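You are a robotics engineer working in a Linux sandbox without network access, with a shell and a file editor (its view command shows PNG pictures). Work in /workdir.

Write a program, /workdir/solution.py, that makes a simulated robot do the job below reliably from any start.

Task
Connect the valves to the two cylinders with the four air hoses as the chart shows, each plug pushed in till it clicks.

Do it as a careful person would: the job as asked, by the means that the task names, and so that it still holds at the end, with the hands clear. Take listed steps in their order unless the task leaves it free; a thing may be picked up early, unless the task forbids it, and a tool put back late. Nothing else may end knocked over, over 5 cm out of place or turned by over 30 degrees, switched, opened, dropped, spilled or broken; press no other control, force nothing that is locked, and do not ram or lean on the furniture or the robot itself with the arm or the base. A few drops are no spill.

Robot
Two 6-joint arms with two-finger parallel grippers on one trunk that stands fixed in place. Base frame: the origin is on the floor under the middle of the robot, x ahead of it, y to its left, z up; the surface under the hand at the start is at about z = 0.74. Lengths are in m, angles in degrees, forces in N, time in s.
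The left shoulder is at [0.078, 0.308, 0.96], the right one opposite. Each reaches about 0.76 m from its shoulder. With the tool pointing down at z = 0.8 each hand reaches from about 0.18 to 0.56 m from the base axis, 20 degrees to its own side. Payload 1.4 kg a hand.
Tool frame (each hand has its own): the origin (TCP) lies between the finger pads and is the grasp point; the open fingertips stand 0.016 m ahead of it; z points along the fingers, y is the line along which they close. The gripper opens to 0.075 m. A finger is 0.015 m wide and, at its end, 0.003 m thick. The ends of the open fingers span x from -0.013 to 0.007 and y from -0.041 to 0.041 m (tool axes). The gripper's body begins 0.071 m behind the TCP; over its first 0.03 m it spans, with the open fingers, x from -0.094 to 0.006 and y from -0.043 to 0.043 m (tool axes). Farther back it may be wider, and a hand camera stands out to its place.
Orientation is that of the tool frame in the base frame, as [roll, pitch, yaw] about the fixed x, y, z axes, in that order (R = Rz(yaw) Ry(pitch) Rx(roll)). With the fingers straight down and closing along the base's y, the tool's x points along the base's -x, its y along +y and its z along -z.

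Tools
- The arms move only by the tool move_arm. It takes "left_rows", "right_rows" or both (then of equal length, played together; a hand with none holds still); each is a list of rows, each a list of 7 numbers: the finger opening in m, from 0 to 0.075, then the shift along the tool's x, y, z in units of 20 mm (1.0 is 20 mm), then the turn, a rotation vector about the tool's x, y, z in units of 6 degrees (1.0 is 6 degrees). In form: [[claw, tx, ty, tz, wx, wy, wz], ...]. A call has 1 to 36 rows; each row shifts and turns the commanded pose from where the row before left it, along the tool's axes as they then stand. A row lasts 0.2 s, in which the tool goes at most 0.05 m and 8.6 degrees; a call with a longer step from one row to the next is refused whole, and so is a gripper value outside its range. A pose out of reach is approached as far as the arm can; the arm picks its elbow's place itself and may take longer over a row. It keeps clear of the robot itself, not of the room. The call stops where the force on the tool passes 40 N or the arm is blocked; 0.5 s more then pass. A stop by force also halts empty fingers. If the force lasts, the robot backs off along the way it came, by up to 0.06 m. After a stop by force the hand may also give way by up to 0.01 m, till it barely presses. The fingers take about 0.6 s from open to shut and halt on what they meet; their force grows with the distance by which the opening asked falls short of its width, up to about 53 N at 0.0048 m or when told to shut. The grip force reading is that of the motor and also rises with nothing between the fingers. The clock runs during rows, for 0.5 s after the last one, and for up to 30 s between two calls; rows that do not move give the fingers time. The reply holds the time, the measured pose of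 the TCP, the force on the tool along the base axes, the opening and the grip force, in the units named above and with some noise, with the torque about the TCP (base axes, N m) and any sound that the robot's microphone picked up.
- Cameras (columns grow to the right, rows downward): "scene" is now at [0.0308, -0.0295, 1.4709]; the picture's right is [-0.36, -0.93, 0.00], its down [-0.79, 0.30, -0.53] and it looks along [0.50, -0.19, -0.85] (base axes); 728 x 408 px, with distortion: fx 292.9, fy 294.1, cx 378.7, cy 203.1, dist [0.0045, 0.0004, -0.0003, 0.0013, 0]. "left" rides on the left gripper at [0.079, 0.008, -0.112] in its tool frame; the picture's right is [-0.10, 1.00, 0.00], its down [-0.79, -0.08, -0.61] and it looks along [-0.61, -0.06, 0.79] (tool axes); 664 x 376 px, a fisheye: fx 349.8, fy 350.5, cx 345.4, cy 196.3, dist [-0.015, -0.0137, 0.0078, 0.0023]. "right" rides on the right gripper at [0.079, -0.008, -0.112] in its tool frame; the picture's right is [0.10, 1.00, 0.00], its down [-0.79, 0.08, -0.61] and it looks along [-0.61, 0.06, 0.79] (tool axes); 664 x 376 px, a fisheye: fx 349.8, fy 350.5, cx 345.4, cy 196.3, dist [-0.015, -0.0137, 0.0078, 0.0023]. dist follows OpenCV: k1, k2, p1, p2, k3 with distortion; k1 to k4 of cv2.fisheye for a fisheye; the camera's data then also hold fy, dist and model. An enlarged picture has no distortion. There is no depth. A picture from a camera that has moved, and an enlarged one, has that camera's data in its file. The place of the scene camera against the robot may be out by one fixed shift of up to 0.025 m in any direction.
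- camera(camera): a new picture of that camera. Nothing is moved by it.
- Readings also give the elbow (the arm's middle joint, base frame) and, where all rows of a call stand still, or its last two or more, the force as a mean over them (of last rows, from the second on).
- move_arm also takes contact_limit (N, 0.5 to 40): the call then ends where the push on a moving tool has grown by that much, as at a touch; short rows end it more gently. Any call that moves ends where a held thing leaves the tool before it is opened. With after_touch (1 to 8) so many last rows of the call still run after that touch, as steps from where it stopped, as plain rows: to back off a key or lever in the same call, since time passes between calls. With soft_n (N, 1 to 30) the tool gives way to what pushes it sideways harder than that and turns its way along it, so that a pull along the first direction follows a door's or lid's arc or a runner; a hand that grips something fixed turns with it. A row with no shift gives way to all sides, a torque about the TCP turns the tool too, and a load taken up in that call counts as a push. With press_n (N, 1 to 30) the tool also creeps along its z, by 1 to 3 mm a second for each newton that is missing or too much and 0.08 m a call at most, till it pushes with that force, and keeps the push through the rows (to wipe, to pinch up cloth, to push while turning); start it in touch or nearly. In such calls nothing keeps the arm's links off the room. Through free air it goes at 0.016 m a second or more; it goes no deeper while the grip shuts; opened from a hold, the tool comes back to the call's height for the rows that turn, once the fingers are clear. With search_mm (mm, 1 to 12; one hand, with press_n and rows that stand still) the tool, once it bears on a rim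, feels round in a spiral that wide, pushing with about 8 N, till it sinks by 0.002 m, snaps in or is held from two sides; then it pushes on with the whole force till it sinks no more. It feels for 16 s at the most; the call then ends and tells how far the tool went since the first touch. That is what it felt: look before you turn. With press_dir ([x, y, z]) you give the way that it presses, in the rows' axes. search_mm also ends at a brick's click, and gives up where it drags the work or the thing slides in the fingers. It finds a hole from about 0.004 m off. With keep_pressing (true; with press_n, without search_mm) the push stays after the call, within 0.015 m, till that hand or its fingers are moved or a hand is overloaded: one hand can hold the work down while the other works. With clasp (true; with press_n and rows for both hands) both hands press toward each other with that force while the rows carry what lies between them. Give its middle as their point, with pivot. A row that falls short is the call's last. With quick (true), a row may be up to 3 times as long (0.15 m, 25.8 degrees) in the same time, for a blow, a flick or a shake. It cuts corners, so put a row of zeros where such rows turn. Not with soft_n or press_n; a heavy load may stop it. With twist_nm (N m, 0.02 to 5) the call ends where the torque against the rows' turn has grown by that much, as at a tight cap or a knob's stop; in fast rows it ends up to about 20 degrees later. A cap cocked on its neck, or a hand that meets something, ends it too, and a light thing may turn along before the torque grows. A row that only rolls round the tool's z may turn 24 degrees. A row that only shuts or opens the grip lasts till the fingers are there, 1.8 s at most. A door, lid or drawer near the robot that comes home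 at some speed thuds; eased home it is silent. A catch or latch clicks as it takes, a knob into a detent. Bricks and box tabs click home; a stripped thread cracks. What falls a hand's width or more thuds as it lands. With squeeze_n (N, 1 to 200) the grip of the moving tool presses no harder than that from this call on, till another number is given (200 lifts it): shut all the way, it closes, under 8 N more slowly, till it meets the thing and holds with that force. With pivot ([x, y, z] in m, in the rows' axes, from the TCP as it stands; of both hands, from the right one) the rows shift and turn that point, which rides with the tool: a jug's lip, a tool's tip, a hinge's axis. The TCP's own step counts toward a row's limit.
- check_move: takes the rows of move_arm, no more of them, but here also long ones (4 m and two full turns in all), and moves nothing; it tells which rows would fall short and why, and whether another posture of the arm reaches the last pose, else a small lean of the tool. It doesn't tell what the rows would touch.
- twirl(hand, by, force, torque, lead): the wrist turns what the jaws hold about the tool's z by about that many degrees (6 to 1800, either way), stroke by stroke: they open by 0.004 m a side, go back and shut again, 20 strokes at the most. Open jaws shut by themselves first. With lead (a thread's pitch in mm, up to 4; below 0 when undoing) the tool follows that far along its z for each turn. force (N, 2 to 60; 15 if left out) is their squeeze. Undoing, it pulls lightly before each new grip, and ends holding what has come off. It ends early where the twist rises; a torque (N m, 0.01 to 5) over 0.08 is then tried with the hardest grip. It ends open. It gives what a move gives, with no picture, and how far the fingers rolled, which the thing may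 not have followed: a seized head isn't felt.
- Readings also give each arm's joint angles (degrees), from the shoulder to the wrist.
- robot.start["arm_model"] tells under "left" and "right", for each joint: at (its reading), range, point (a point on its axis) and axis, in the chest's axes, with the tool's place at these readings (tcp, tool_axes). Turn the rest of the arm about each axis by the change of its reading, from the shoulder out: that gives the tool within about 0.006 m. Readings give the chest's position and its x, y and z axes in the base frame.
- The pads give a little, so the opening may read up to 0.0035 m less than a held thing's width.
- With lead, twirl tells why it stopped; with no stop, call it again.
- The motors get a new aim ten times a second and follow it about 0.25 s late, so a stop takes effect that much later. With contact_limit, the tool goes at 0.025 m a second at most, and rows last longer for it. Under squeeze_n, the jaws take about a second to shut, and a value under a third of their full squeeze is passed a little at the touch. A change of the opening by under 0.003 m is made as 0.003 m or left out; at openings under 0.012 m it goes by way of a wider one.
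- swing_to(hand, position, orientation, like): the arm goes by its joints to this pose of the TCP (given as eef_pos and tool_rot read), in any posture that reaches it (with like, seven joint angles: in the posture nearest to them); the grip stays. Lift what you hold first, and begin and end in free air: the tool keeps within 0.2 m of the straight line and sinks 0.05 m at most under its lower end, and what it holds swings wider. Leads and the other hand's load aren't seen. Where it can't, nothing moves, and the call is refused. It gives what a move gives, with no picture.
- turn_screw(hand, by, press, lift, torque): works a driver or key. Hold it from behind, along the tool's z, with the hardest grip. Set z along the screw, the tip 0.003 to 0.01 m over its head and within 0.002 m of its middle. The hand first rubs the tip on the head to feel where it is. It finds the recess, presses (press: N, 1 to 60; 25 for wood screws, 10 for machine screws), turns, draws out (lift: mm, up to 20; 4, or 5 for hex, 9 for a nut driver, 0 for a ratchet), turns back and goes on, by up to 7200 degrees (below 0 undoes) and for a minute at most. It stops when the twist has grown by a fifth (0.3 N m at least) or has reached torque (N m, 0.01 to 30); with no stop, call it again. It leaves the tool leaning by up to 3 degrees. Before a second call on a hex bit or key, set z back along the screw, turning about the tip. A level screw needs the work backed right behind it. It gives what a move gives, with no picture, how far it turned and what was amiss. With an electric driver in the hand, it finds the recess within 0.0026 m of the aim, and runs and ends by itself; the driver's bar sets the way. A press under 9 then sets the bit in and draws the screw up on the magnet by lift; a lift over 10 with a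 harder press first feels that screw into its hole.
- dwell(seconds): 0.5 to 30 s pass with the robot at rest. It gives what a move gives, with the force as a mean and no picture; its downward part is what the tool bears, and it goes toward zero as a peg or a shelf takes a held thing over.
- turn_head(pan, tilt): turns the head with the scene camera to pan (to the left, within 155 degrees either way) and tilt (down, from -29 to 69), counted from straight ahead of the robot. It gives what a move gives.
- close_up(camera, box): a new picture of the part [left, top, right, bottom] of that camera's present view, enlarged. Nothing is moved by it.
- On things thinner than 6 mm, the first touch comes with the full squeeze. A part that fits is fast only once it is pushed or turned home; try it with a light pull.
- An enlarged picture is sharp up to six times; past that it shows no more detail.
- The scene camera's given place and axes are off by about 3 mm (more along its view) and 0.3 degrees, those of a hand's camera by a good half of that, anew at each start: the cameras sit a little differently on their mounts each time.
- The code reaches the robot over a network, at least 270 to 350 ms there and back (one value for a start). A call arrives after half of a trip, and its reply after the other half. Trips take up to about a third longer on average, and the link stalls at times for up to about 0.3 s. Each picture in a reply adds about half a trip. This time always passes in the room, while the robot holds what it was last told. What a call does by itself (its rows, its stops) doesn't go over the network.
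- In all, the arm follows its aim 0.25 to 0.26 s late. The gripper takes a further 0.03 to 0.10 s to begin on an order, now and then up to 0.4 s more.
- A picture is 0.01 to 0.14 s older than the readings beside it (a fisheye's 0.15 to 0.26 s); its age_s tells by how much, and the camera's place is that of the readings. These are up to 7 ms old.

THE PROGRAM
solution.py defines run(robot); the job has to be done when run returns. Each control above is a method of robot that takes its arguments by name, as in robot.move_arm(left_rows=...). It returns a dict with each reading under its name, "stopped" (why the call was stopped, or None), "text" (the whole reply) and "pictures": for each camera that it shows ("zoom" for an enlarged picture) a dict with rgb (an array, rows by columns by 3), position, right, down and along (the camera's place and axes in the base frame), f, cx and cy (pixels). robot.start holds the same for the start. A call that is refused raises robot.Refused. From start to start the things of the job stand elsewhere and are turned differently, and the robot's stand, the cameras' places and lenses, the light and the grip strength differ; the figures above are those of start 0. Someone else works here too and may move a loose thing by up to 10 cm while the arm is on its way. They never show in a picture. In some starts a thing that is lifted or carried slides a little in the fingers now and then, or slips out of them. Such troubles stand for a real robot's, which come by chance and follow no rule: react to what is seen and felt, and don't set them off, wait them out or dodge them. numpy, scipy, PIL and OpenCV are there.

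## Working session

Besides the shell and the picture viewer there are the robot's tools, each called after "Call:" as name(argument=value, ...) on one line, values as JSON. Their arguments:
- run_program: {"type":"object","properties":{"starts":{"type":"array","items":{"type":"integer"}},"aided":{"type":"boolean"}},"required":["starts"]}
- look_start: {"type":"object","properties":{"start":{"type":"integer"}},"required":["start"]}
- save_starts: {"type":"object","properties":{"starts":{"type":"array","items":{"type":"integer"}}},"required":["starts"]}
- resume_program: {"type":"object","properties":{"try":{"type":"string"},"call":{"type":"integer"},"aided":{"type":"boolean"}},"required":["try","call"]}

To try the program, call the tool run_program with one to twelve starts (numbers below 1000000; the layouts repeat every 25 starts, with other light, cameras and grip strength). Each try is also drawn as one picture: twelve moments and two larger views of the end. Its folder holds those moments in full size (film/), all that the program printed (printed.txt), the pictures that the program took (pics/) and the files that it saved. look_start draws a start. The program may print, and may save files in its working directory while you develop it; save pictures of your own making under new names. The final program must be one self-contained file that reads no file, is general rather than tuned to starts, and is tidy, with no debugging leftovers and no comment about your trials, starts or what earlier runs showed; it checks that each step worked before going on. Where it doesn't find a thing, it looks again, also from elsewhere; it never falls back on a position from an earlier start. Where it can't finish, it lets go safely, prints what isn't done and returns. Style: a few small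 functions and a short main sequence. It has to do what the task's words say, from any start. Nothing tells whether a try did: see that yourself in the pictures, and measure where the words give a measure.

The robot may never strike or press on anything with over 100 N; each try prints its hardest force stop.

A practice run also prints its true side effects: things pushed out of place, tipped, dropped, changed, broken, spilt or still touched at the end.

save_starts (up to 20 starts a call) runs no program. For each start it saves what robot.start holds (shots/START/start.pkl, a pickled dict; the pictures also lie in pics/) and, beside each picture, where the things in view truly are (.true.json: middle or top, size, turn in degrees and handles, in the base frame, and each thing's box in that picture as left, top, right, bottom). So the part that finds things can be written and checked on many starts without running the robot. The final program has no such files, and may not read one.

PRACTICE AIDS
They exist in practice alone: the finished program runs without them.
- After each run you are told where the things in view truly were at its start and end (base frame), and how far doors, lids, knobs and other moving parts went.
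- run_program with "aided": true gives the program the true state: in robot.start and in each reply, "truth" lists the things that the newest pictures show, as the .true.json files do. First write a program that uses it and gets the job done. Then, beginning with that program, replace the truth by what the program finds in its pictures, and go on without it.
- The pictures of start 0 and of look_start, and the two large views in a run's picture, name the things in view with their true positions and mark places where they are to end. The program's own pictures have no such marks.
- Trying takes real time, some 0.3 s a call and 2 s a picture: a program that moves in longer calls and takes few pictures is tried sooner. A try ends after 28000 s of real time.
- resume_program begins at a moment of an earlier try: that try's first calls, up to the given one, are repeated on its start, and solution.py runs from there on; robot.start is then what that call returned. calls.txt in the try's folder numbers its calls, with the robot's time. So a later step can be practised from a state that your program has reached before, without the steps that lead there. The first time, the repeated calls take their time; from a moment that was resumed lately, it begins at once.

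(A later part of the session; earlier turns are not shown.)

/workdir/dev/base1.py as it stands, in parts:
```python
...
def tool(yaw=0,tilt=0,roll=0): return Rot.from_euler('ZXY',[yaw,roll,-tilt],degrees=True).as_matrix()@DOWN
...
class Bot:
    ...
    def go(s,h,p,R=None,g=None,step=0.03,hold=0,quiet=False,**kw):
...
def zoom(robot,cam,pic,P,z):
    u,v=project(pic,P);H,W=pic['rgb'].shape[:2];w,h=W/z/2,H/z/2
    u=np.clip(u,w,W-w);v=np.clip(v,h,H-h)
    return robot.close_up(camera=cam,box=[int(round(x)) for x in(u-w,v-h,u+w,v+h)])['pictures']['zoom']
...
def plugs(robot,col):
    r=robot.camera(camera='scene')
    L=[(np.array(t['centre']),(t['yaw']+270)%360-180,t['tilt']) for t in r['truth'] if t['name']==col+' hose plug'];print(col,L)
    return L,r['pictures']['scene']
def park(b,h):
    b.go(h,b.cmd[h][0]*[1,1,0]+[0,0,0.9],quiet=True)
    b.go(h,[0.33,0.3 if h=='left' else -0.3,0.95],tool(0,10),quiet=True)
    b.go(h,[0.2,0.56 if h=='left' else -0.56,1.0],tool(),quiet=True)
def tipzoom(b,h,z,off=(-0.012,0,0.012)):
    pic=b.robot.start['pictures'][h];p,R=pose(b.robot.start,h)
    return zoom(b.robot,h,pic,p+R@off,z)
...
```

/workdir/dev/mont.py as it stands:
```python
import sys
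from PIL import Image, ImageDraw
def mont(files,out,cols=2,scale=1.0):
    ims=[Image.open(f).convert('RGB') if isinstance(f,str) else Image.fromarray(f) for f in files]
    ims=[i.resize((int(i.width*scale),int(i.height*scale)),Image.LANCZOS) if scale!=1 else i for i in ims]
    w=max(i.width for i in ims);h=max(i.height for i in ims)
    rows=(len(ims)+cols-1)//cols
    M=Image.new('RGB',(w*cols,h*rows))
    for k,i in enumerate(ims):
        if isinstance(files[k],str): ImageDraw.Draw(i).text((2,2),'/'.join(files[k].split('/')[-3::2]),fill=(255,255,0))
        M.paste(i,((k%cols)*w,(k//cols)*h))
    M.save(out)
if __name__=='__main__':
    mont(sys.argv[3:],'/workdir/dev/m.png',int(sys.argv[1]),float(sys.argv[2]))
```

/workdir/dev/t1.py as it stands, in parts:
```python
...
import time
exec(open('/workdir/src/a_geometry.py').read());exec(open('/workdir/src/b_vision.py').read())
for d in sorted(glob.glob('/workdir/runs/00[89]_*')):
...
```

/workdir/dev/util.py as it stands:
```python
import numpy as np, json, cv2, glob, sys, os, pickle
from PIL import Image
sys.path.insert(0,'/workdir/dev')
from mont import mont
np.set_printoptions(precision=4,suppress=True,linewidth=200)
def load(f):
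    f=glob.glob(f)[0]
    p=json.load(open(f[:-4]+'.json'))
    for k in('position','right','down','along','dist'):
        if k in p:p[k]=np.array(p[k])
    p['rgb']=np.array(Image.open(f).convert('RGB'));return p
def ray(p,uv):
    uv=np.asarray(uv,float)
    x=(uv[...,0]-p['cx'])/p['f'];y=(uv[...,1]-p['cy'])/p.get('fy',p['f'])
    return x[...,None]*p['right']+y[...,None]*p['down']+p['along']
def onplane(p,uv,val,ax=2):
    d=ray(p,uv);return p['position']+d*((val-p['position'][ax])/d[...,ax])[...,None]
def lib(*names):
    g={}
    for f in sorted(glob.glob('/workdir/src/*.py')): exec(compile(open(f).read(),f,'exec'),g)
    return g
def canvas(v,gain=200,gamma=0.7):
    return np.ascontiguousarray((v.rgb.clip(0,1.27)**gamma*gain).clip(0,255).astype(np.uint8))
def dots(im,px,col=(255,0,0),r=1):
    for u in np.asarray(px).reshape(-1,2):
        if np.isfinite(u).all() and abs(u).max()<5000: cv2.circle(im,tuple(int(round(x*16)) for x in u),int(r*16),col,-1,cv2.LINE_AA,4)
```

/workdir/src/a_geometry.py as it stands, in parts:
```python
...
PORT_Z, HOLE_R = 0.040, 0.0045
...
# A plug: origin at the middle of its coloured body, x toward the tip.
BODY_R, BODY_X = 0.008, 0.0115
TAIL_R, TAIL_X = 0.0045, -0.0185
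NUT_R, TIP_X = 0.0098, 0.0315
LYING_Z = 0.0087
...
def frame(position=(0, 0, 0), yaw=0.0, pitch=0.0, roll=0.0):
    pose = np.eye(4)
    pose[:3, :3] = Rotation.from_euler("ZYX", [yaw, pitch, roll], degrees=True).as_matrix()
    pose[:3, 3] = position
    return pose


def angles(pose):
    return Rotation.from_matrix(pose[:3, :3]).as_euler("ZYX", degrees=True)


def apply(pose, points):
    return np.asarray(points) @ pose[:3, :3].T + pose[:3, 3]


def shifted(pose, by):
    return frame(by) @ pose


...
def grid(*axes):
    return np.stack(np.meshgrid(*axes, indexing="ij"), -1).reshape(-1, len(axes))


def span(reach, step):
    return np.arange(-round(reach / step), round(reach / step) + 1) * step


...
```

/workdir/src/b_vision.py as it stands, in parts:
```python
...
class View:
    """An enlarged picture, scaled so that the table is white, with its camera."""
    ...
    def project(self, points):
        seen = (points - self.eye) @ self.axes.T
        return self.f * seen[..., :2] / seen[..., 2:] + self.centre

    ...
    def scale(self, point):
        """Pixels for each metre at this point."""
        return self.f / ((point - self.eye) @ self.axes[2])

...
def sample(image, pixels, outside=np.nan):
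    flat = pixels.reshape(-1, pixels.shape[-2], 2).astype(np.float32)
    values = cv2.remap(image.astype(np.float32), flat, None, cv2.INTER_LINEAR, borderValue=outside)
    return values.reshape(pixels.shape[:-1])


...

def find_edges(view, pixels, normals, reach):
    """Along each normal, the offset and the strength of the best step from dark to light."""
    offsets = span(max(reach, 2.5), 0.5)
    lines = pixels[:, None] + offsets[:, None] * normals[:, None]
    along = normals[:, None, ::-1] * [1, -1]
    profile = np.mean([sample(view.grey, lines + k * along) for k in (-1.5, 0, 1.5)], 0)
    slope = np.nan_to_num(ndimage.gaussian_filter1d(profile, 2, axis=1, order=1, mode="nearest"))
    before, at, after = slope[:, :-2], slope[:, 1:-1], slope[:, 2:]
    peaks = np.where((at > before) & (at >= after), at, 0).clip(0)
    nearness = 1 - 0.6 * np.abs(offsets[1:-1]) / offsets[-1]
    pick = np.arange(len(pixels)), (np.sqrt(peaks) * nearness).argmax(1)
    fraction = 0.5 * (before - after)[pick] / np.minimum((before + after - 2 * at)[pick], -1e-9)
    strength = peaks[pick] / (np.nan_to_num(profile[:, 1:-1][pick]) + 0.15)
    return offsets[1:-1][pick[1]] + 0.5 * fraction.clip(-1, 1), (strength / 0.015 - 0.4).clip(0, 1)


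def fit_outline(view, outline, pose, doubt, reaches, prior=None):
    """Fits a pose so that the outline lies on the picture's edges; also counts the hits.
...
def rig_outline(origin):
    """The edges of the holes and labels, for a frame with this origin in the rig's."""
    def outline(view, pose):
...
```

View /workdir/dev/m.png

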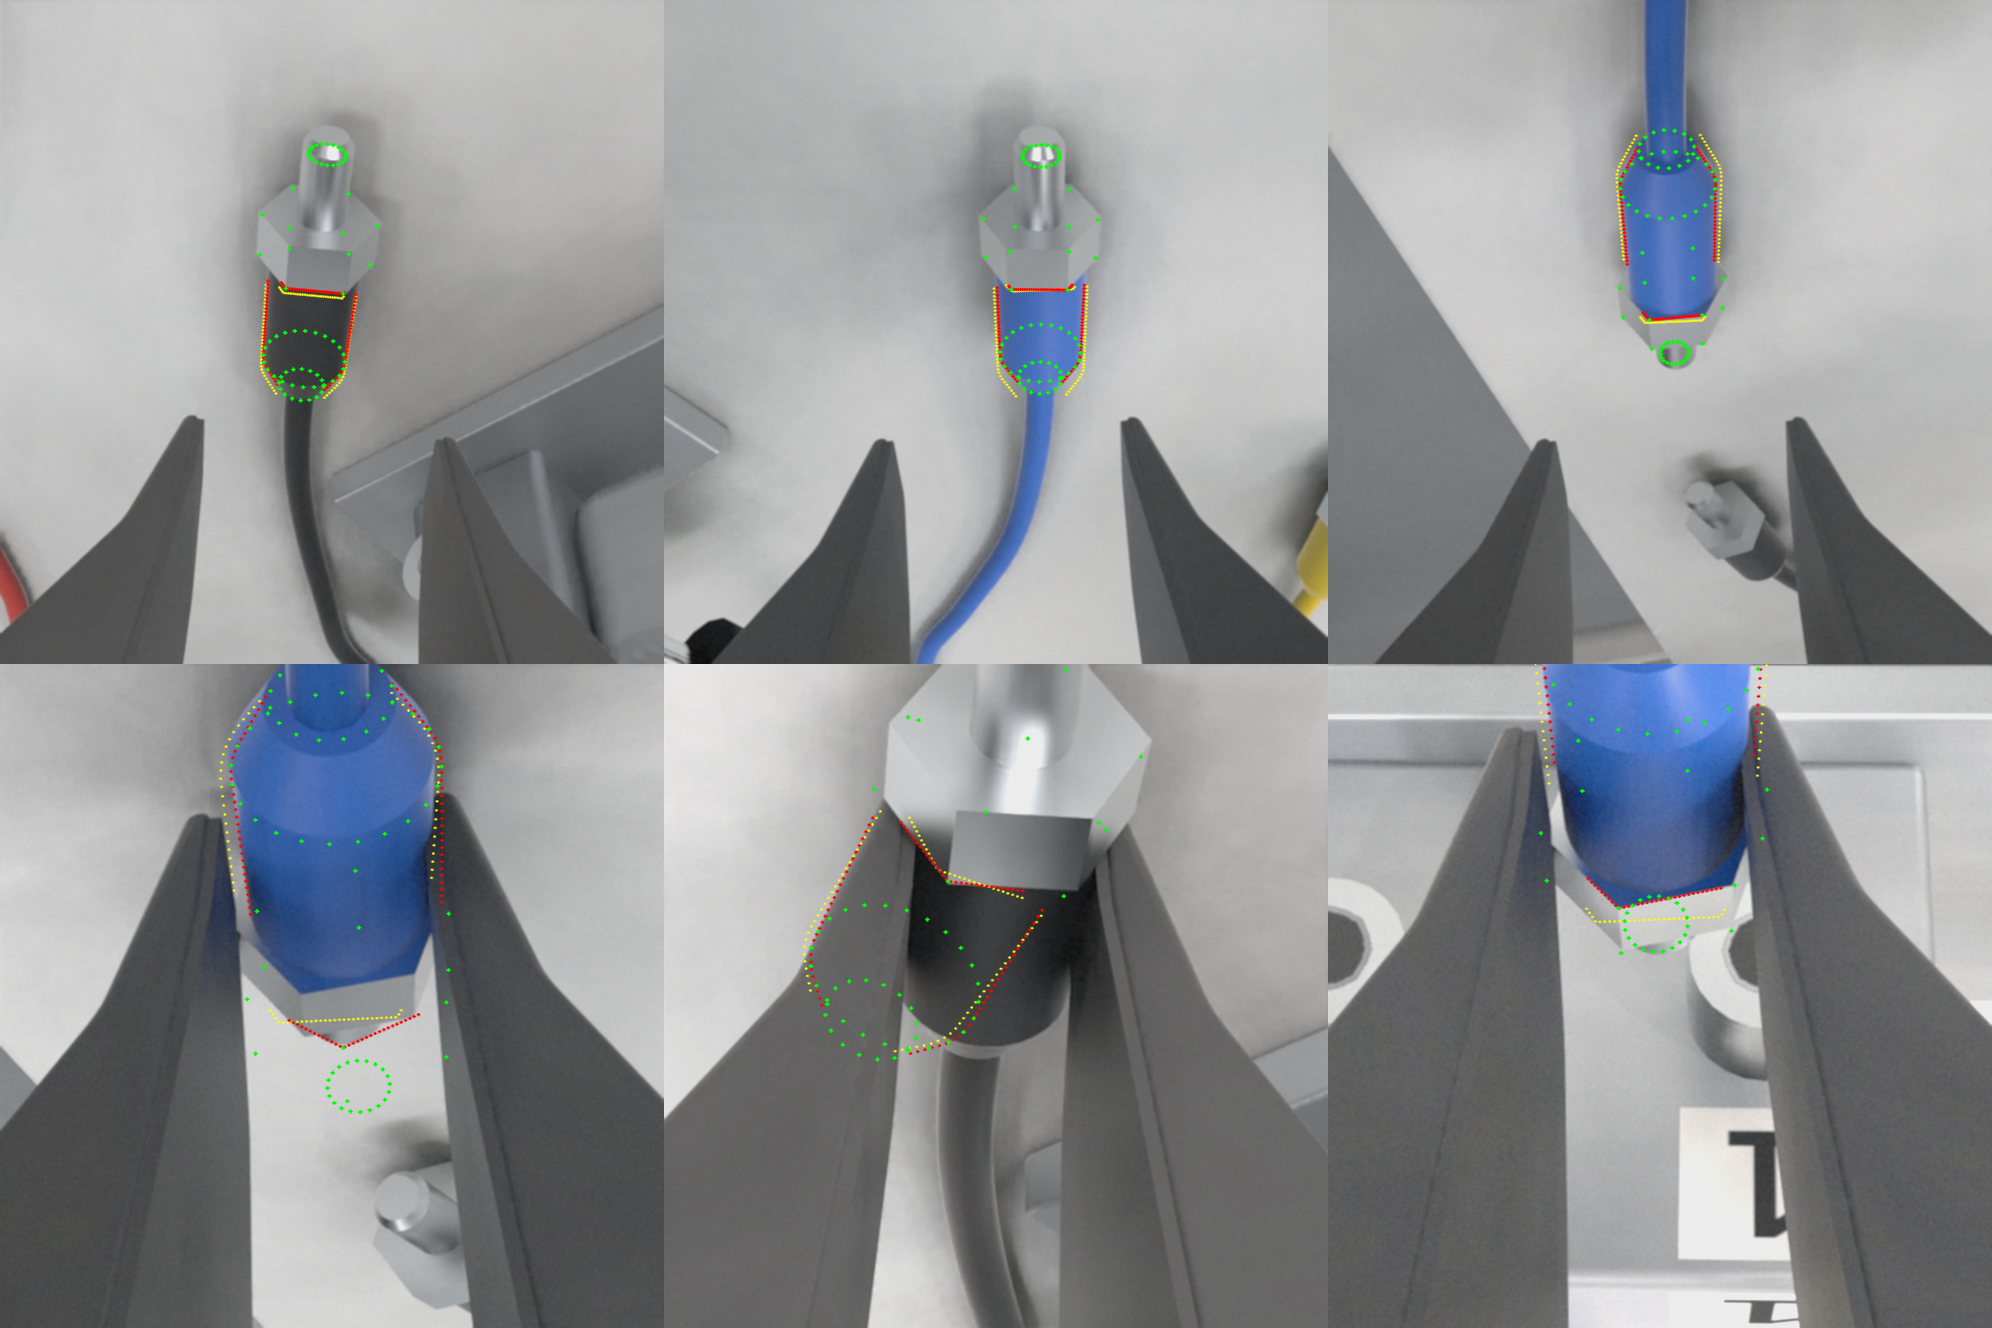

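```bash
cd /workdir && python3 -c "
import json;t=json.load(open('runs/008_start1/truth.json'));print(t[:3])"; cat dev/base1.py > solution.py && cat >> solution.py <<'EOF'
def run(robot):
    b=Bot(robot)
    b.go('left',[0.2,0.56,1.0],tool(),quiet=True)
    b.go('right',[0.2,-0.56,1.0],tool(),quiet=True)
    robot.turn_head(pan=0,tilt=55)
    h='left'
    L,sp=plugs(robot,'yellow');c,yaw,_=min(L,key=lambda a:a[0][0])
    for dy,tilt,dz in [(90,-25,0.05),(90,-25,0.10),(90,-25,0.02),(90,20,0.03),(135,10,0.03),(180,10,0.03)]:
        R=tool(yaw+dy,tilt)
        b.go(h,c+[0,0,0.12],R,quiet=True)
        b.go(h,c+[0,0,dz],R,hold=3)
        pic=robot.camera(camera=h)['pictures'][h];zoom(robot,h,pic,c,4)
    b.go(h,c+[0,0,0.15],R,quiet=True)
    for p,tilt in [([0.42,0.15,0.84],25),([0.42,0.15,0.80],25),([0.42,0.0,0.80],25),([0.42,0.0,0.86],25),([0.36,0.0,0.86],25),([0.44,0.0,0.86],0)]:
        b.go(h,p,tool(0,tilt),hold=3);tipzoom(b,h,1.3)
    park(b,h);h='right'
    b.go(h,[0.33,-0.3,0.95],tool(0,10),quiet=True)
    for p,tilt in [([0.42,-0.24,0.84],25),([0.42,-0.24,0.80],25),([0.42,-0.15,0.80],25),([0.42,-0.15,0.86],25),([0.36,-0.15,0.86],25),([0.44,-0.15,0.86],0)]:
        b.go(h,p,tool(0,tilt),hold=3);tipzoom(b,h,1.3)
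EOF
```

```text
[{'name': 'blue air hose', 'centre': [0.584, 0.285, 0.744], 'corners': [[0.43, 0.24, 0.749], [0.742, 0.256, 0.749], [0.742, 0.256, 0.749], [0.43, 0.24, 0.749]], 'top_z': 0.749}, {'name': 'blue hose plug', 'centre': [0.412, 0.223, 0.749], 'size': [0.02, 0.017, 0.05], 'yaw': 133.0, 'tilt': 90, 'foot_top_z': [0.74, 0.758]}, {'name': 'blue hose plug', 'centre': [0.761, 0.242, 0.749], 'size': [0.02, 0.017, 0.05], 'yaw': -127.0, 'tilt': 90, 'foot_top_z': [0.74, 0.758]}]
```

Call:
run_program(starts=[21], aided=true)

```text
start 21: the program ran to its end; ended at 78 s after 57 calls; force stops 0; side effects: none; picture: runs/015_start21/film.png
truly, at the start (base frame, m): blue air hose middle [0.555, 0.345, 0.744]; blue hose plug middle [0.395, 0.258, 0.749], turned 142.0 degrees; blue hose plug middle [0.737, 0.329, 0.749], turned -118.0 degrees; black air hose middle [0.604, -0.348, 0.744]; black hose plug middle [0.433, -0.286, 0.749], turned 47.0 degrees; black hose plug middle [0.782, -0.306, 0.749], turned -53.0 degrees; yellow air hose middle [0.549, 0.432, 0.744]; yellow hose plug middle [0.382, 0.359, 0.749], turned 137.0 degrees; yellow hose plug middle [0.728, 0.4, 0.749], turned -123.0 degrees; red air hose middle [0.508, -0.408, 0.744]; red hose plug middle [0.358, -0.305, 0.749], turned 32.0 degrees; red hose plug middle [0.69, -0.412, 0.749], turned -68.0 degrees
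truly, at the end (base frame, m): blue air hose middle [0.555, 0.345, 0.744]; blue hose plug middle [0.395, 0.258, 0.749], turned 142.0 degrees; blue hose plug middle [0.737, 0.329, 0.749], turned -118.0 degrees; black air hose middle [0.604, -0.348, 0.744]; black hose plug middle [0.433, -0.286, 0.749], turned 47.0 degrees; yellow air hose middle [0.549, 0.432, 0.744]; yellow hose plug middle [0.382, 0.359, 0.749], turned 137.0 degrees; yellow hose plug middle [0.728, 0.4, 0.749], turned -123.0 degrees; red air hose middle [0.508, -0.408, 0.744]; red hose plug middle [0.358, -0.305, 0.749], turned 32.0 degrees; red hose plug middle [0.69, -0.412, 0.749], turned -68.0 degrees; hose chart middle [0.753, -0.029, 0.873], turned -107.0 degrees
6, -38.1]
18.4 left cmd [0.382 0.359 0.769] err mm [-1.3 -1.5  0.5] rot [-0.4 -0.2 -0. ] F [-0.1, 0.5, 0.3] gap 0.075 None [2.4, 51.1, 0.0, 90.1, 58.0, 105.6, -38.1]
23.7 left cmd [0.382 0.359 0.779] err mm [-0.6  0.2  2.1] rot [ 0.1  0.1 -0. ] F [-0.8, 0.8, 0.5] gap 0.075 None [-12.6, 23.3, 0.0, 125.3, 20.0, 73.8, -53.9]
29.0 left cmd [0.382 0.359 0.779] err mm [ 0.4 -0.4  2. ] rot [-0.2  0.1 -0.2] F [0.2, 0.1, 0.6] gap 0.075 None [-10.1, 27.6, 0.0, 118.1, 24.6, 88.4, -8.1]
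34.3 left cmd [0.382 0.359 0.779] err mm [0.9 0.5 2.4] rot [-0.   0.1 -0.2] F [-0.3, -0.1, 0.4] gap 0.075 None [-11.9, 27.5, 0.0, 118.0, 26.4, 95.7, 34.6]
40.0 left cmd [0.42 0.15 0.84] err mm [-1.4 -0.3 -0.6] rot [-0.2  0.3  0.3] F [-0.3, 0.7, 0.8] gap 0.075 None [24.5, 21.3, 0.0, 113.2, 22.8, 100.0, 22.9]
42.3 left cmd [0.42 0.15 0.8 ] err mm [-0.3 -0.9  1.1] rot [-0.3  0.1  0.3] F [-0.1, -0.5, -0.3] gap 0.075 None [24.5, 26.3, 0.0, 116.2, 14.6, 100.0, 22.9]
45.2 left cmd [0.42 0.   0.8 ] err mm [ 1.7 -1.1  0.2] rot [-0.3  0.1 -0. ] F [-0.6, 0.6, 0.1] gap 0.075 None [42.2, 42.6, 0.0, 88.3, 30.0, 106.3, 39.5]
47.5 left cmd [0.42 0.   0.86] err mm [ 0.3 -0.  -2.9] rot [-0.   0.4  0. ] F [-1.0, 0.6, -0.6] gap 0.075 None [42.2, 37.7, 0.0, 82.6, 40.9, 106.2, 39.5]
49.8 left cmd [0.36 0.   0.86] err mm [ 1.1 -1.1 -0.1] rot [-0.   0.5 -0. ] F [0.1, -0.1, -0.2] gap 0.075 None [47.9, 29.2, 0.0, 95.6, 38.3, 108.0, 45.2]
52.6 left cmd [0.44 0.   0.86] err mm [ -8.4   3.8 -14.3] rot [1.8 1.5 0.2] F [3.9, -2.4, -1.9] gap 0.075 None [35.7, 71.9, 0.0, 22.1, 88.3, 90.6, 35.8]
65.3 right cmd [ 0.42 -0.24  0.84] err mm [ 2.8 -1.2  2.9] rot [ 0.1 -0.2  0. ] F [0.1, -0.4, 1.0] gap 0.075 None [10.0, 15.9, 0.0, 120.1, 19.2, 94.1, 9.0]
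67.7 right cmd [ 0.42 -0.24  0.8 ] err mm [ 1.2 -0.5  1.6] rot [ 0.1 -0.2  0. ] F [-0.9, -0.1, 0.4] gap 0.075 None [10.1, 21.3, 0.0, 124.1, 9.7, 94.2, 9.2]
70.2 right cmd [ 0.42 -0.15  0.8 ] err mm [ 0.4 -1.   1.9] rot [ 0.2 -0.2  0.1] F [-0.8, -0.2, 0.1] gap 0.075 None [24.3, 26.0, 0.0, 116.6, 14.2, 99.9, 22.2]
72.5 right cmd [ 0.42 -0.15  0.86] err mm [-1.  -1.7 -1.1] rot [ 0.   0.3 -0. ] F [0.3, -0.6, 0.0] gap 0.075 None [24.2, 19.2, 0.0, 111.1, 26.9, 99.8, 22.2]
74.8 right cmd [ 0.36 -0.15  0.86] err mm [ 0.7 -0.7  0.4] rot [-0.   0.2  0.1] F [0.6, 0.1, 0.8] gap 0.075 None [28.8, 9.0, 0.0, 123.8, 25.2, 101.6, 26.5]
77.6 right cmd [ 0.44 -0.15  0.86] err mm [ 0.6 -0.5  2.8] rot [ 0.  -0.3  0.1] F [-0.6, -0.1, -0.1] gap 0.075 None [19.5, 43.4, 0.0, 71.4, 64.8, 90.1, 19.4]
```

```bash
cd /workdir && Z=($(ls runs/015_start21/pics/*zoom.png)); python3 dev/mont.py 3 1 ${Z[@]:0:6}; cp dev/m.png dev/m0.png; python3 dev/mont.py 4 0.75 ${Z[@]:6}; echo ${Z[@]}; cat ${Z[7]%png}json
```

```text
runs/015_start21/pics/009_zoom.png runs/015_start21/pics/013_zoom.png runs/015_start21/pics/018_zoom.png runs/015_start21/pics/023_zoom.png runs/015_start21/pics/028_zoom.png runs/015_start21/pics/033_zoom.png runs/015_start21/pics/037_zoom.png runs/015_start21/pics/039_zoom.png runs/015_start21/pics/042_zoom.png runs/015_start21/pics/044_zoom.png runs/015_start21/pics/046_zoom.png runs/015_start21/pics/049_zoom.png runs/015_start21/pics/057_zoom.png runs/015_start21/pics/059_zoom.png runs/015_start21/pics/061_zoom.png runs/015_start21/pics/064_zoom.png runs/015_start21/pics/066_zoom.png runs/015_start21/pics/069_zoom.png
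{"position": [0.3013, 0.1577, 0.8699], "right": [0.0839, 0.9958, 0.0361], "down": [0.4574, -0.0707, 0.8865], "along": [0.8853, -0.0578, -0.4614], "f": 329.9, "cx": 329.6, "cy": 346.7, "age_s": 0.242}
```

View /workdir/dev/m0.png

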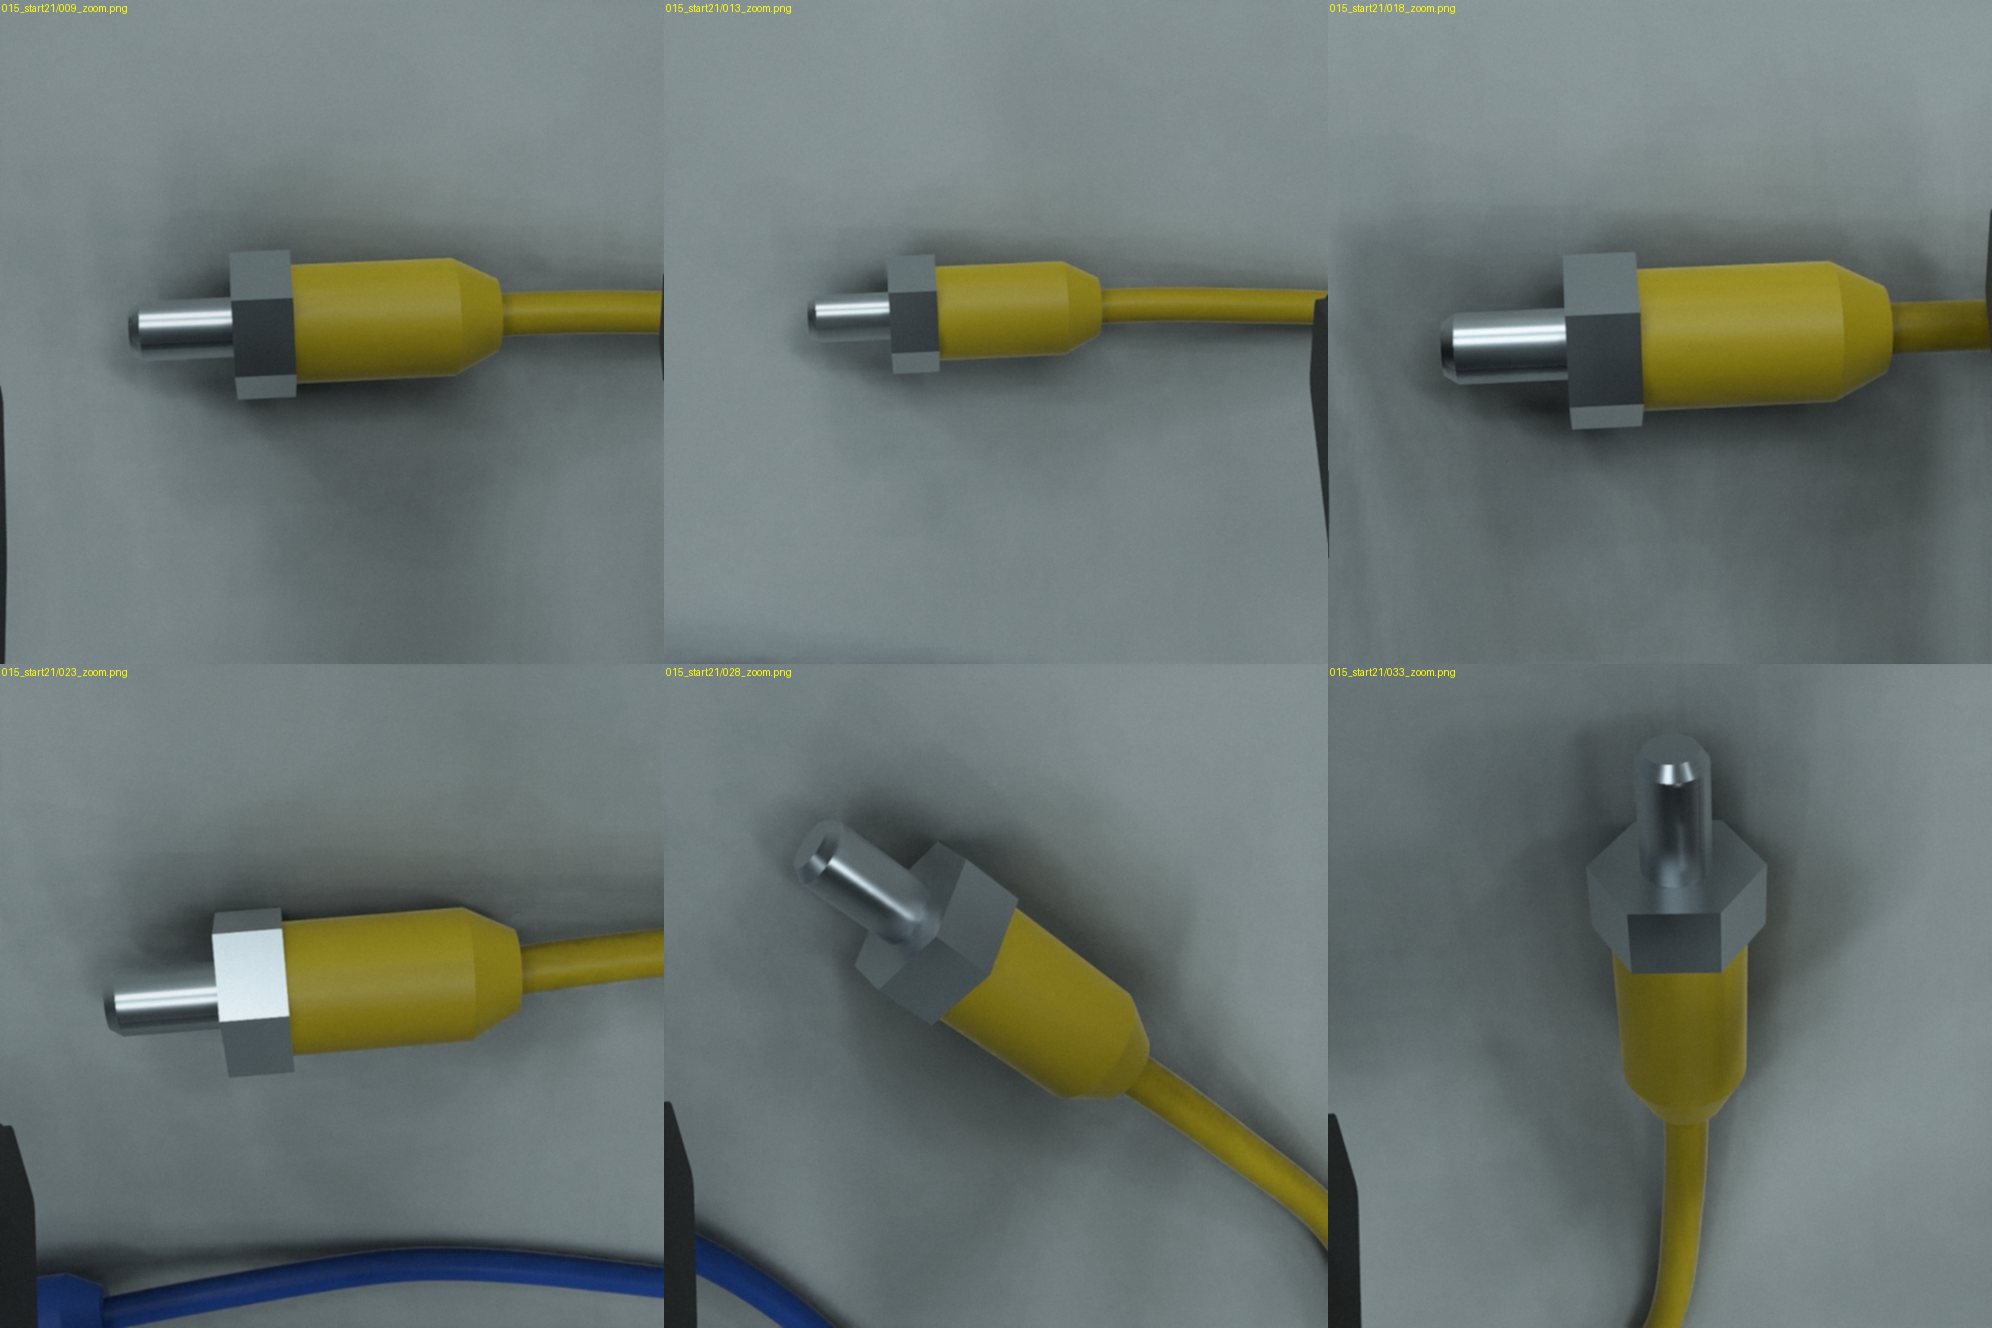

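View /workdir/dev/m.png

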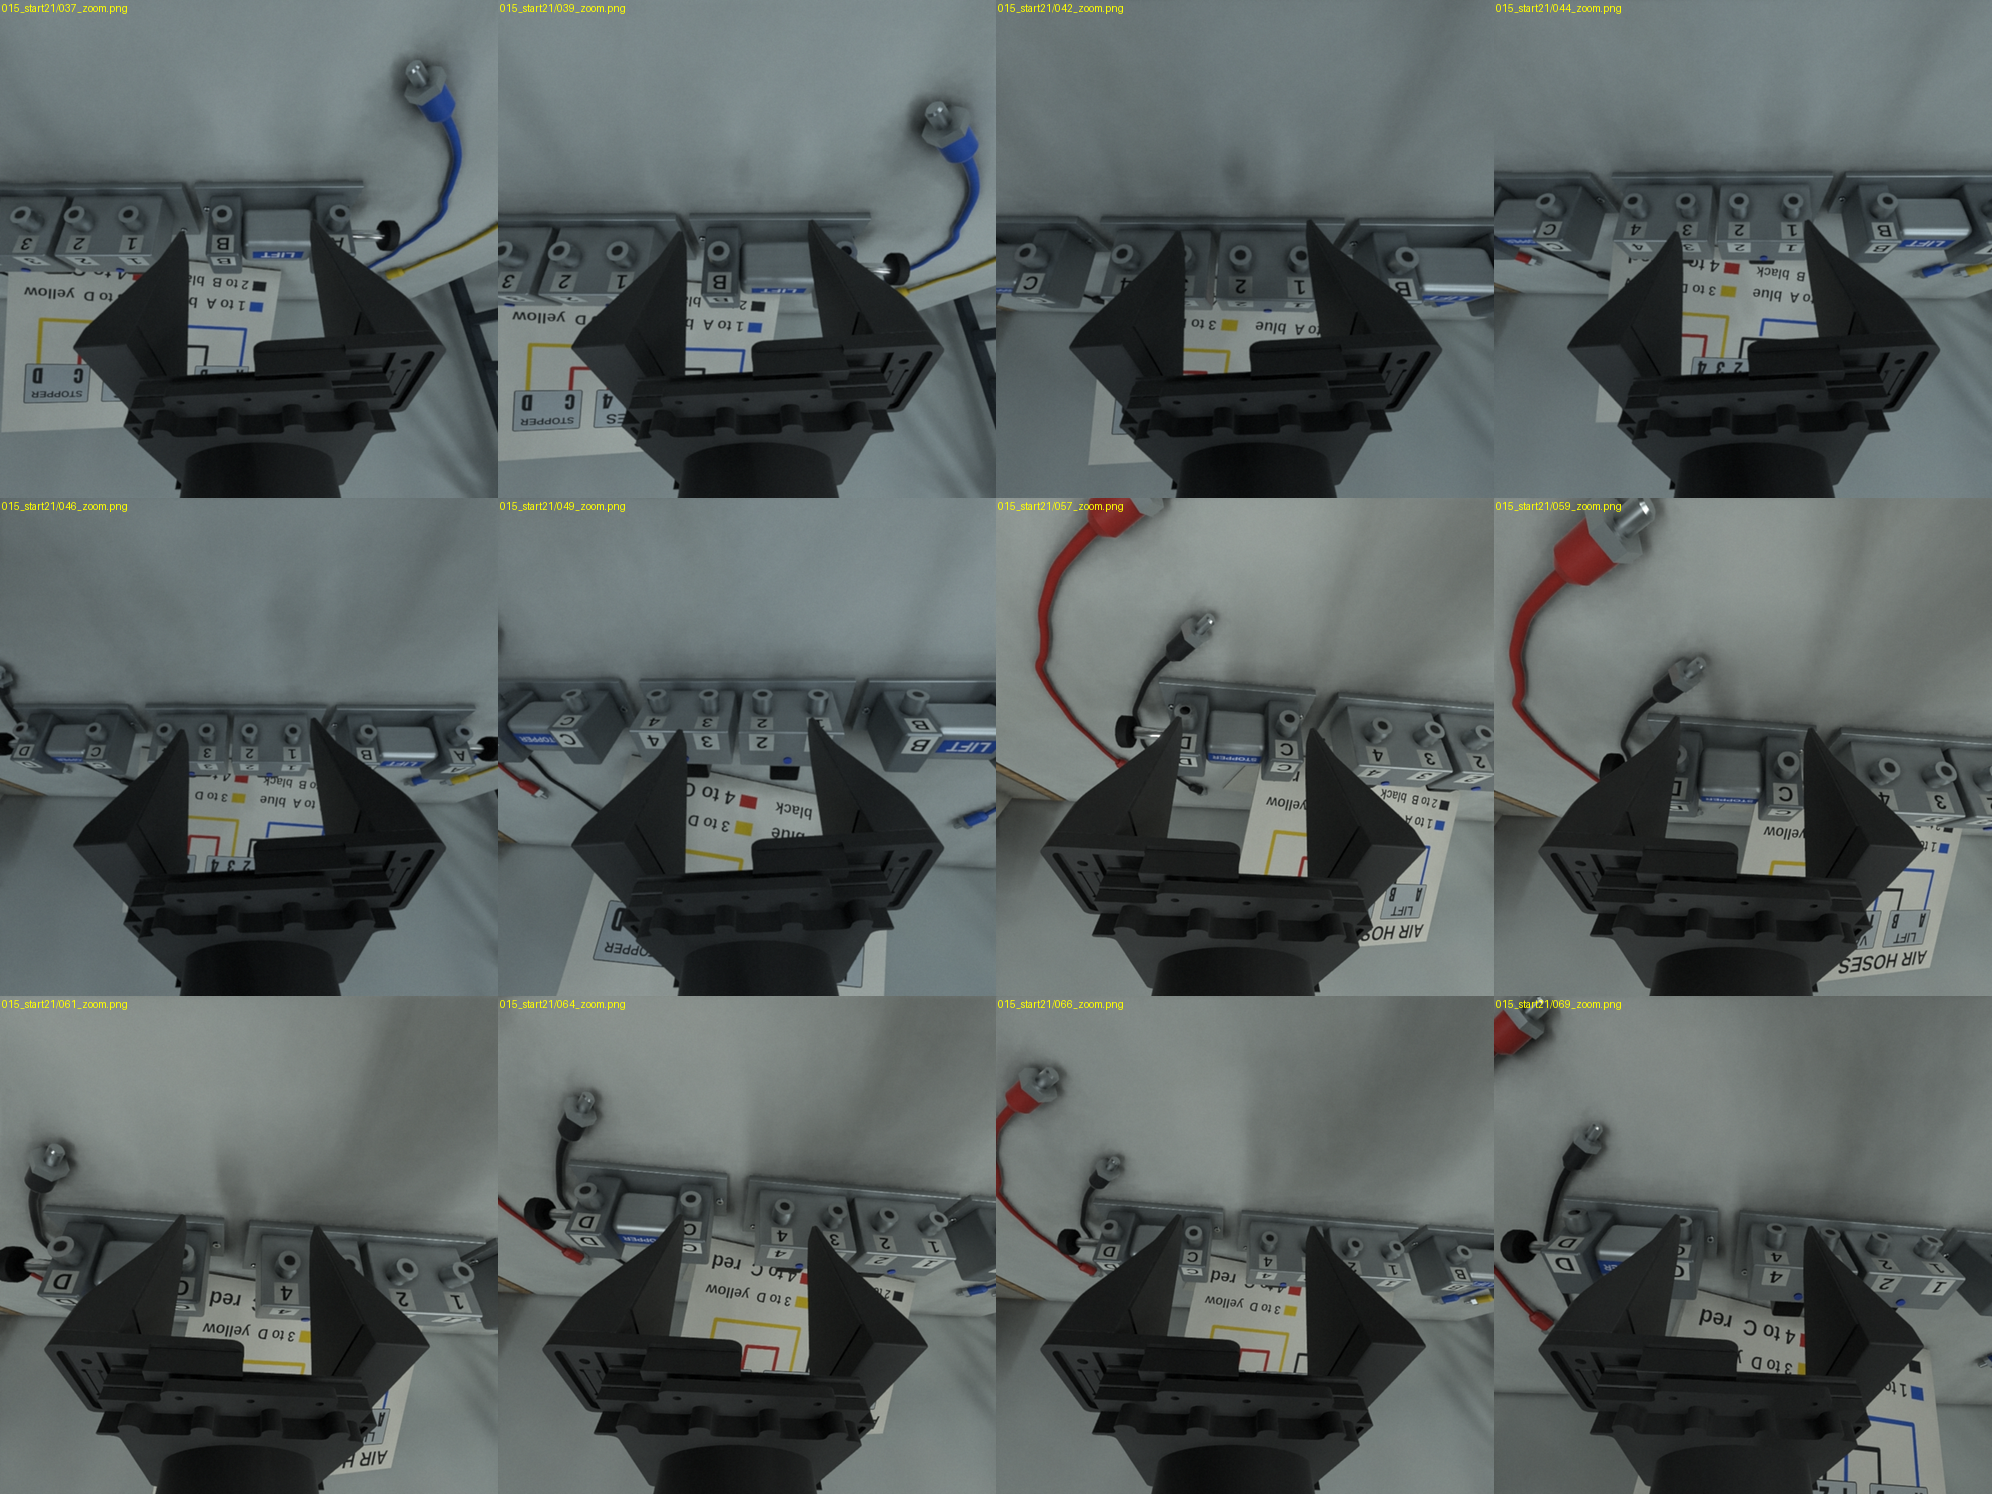

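```bash
cd /workdir && python3 - <<'EOF'
import re
s=open('src/a_geometry.py').read()
s=s.replace("""BODY_R, BODY_X = 0.008, 0.0115
TAIL_R, TAIL_X = 0.0045, -0.0185
NUT_R, TIP_X = 0.0098, 0.0315""","""BODY_R, BODY_X = 0.008, 0.011
TAIL_R, TAIL_X = 0.0048, -0.017
NUT_R, NUT_X, TIP_X = 0.010, 0.019, 0.033""")
open('src/a_geometry.py','w').write(s)
s=open('src/b_vision.py').read()
s=s.replace('''def find_edges(''','''def search_outline(view, outline, poses, shifts, blur):
    """For each pose, the shift that lays the outline best on the picture's edges; best first."""
    smooth = cv2.GaussianBlur(view.grey, (0, 0), blur * view.scale(poses[0][:3, 3]))
    slopes = np.array(np.gradient(smooth)[::-1]) * blur * view.scale(poses[0][:3, 3])
    slopes /= np.sqrt((slopes ** 2).sum(0) + 0.03 ** 2)
    points, normals = outline(view, poses[0])
    keep = np.linspace(0, len(points) - 1, 150).astype(int)
    found = []
    for pose in poses:
        pixels = view.project(apply(pose, points[keep]) + shifts[:, None])
        scores = sum(sample(slopes[k], pixels, 0) @ normals[keep, k] for k in (0, 1)) / len(keep)
        found.append((shifted(pose, shifts[scores.argmax()]), scores.max()))
    return sorted(found, key=lambda match: -match[1])


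def find_edges(''')
open('src/b_vision.py','w').write(s)
EOF
cd dev; cat > t3.py <<'EOF'
from util import *
import time
globals().update(lib())
ims=[];out=[]
for f in sorted(glob.glob('/workdir/runs/015_start21/pics/*zoom.png'))[6:]:
    v=View(load(f));t=time.time()
    rig=frame((0.478+0.015,-0.03+0.02,0.74-0.01))
    o=np.array([0,v.eye[1]-rig[1,3],PORT_Z]);p0=rig@frame(o)
    ol=rig_outline(o)
    poses=[shifted(p0,d*v.axes[2])@frame(roll=r) for d,r in grid(span(0.03,0.01),span(6,2))]
    fo=search_outline(v,ol,poses,grid(span(0.05,0.002),span(0.04,0.002))@v.axes[:2],0.0015);t1=time.time()-t
    fits=[fit_outline(v,ol,p,(0.02,0.02,0.02,4,4,4),(0.005,0.004,0.003,0.002,0.001)) for p,s in fo[:4]]
    p,h=max(fits,key=lambda a:a[1])
    print(f[-12:],np.round([s for _,s in fo[:4]],2),np.round([h for _,h in fits]),(p@frame(-o))[:3,3],p[:3,3]-o,angles(p).round(1),round(t1,2),round(time.time()-t,2))
    out.append((f,p@frame(-o)))
    im=canvas(v);dots(im,v.project(apply(p,ol(v,p)[0])),r=0.5)
    ims.append(im[200:460])
mont(ims,'m.png',3);pickle.dump(out,open('rigfits.pkl','wb'))
EOF
python3 t3.py
```

```text
037_zoom.png [0.23 0.23 0.21 0.19] [209. 206. 299. 299.] [ 0.4621 -0.0313  0.7192] [ 0.4752 -0.034   0.7277] [-3.3  4.3  3. ] 0.93 1.12
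039_zoom.png [0.19 0.17 0.17 0.17] [126. 120. 172. 119.] [0.4638 0.0222 0.7249] [0.4719 0.0178 0.7397] [-2.   2.6  5.1] 0.94 1.13
042_zoom.png [0.26 0.2  0.19 0.19] [177. 195. 201. 141.] [0.509  0.026  0.7207] [0.5075 0.0227 0.722 ] [-1.5 -2.7  4.7] 0.91 1.1
044_zoom.png [0.34 0.33 0.3  0.3 ] [439. 438. 317. 267.] [ 0.4779 -0.025   0.7272] [ 0.4792 -0.0277  0.7283] [-3.3  0.5  3.8] 0.91 1.1
046_zoom.png [0.3  0.29 0.28 0.28] [443. 395. 374. 301.] [ 0.4832 -0.0263  0.722 ] [ 0.4841 -0.0297  0.7233] [-2.   0.6  4.8] 0.97 1.14
049_zoom.png [0.17 0.16 0.16 0.15] [107. 121. 144. 135.] [0.472  0.0448 0.7106] [0.4662 0.0419 0.7114] [-0.7 -8.3  4.2] 0.92 1.12
057_zoom.png [0.31 0.3  0.24 0.19] [314. 314. 318. 296.] [ 0.4823 -0.0376  0.7347] [ 0.4877 -0.0376  0.7344] [ 1.6 -1.8  0.1] 0.87 1.06
059_zoom.png [0.24 0.22 0.17 0.17] [249. 249. 111. 140.] [ 0.4756 -0.0417  0.738 ] [ 0.478  -0.0411  0.7413] [ 0.3  1.3 -0.8] 0.89 1.07
061_zoom.png [0.24 0.19 0.19 0.19] [322. 152. 161. 182.] [ 0.476  -0.0415  0.7407] [ 0.4763 -0.0408  0.7432] [-0.4  1.9 -1. ] 0.93 1.11
064_zoom.png [0.34 0.29 0.21 0.2 ] [373. 372. 206. 186.] [ 0.4807 -0.0424  0.7392] [ 0.4776 -0.0417  0.7415] [-0.2 -3.5 -0.9] 0.86 1.03
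066_zoom.png [0.39 0.26 0.24 0.21] [405. 406. 327. 203.] [ 0.4784 -0.0432  0.7403] [ 0.4774 -0.0426  0.7426] [-0.2 -0.7 -0.9] 0.89 1.06
069_zoom.png [0.24 0.22 0.18 0.18] [284. 285. 154. 174.] [ 0.48   -0.0441  0.7389] [ 0.4774 -0.0432  0.7418] [-0.  -3.4 -1.1] 0.9 1.07
```

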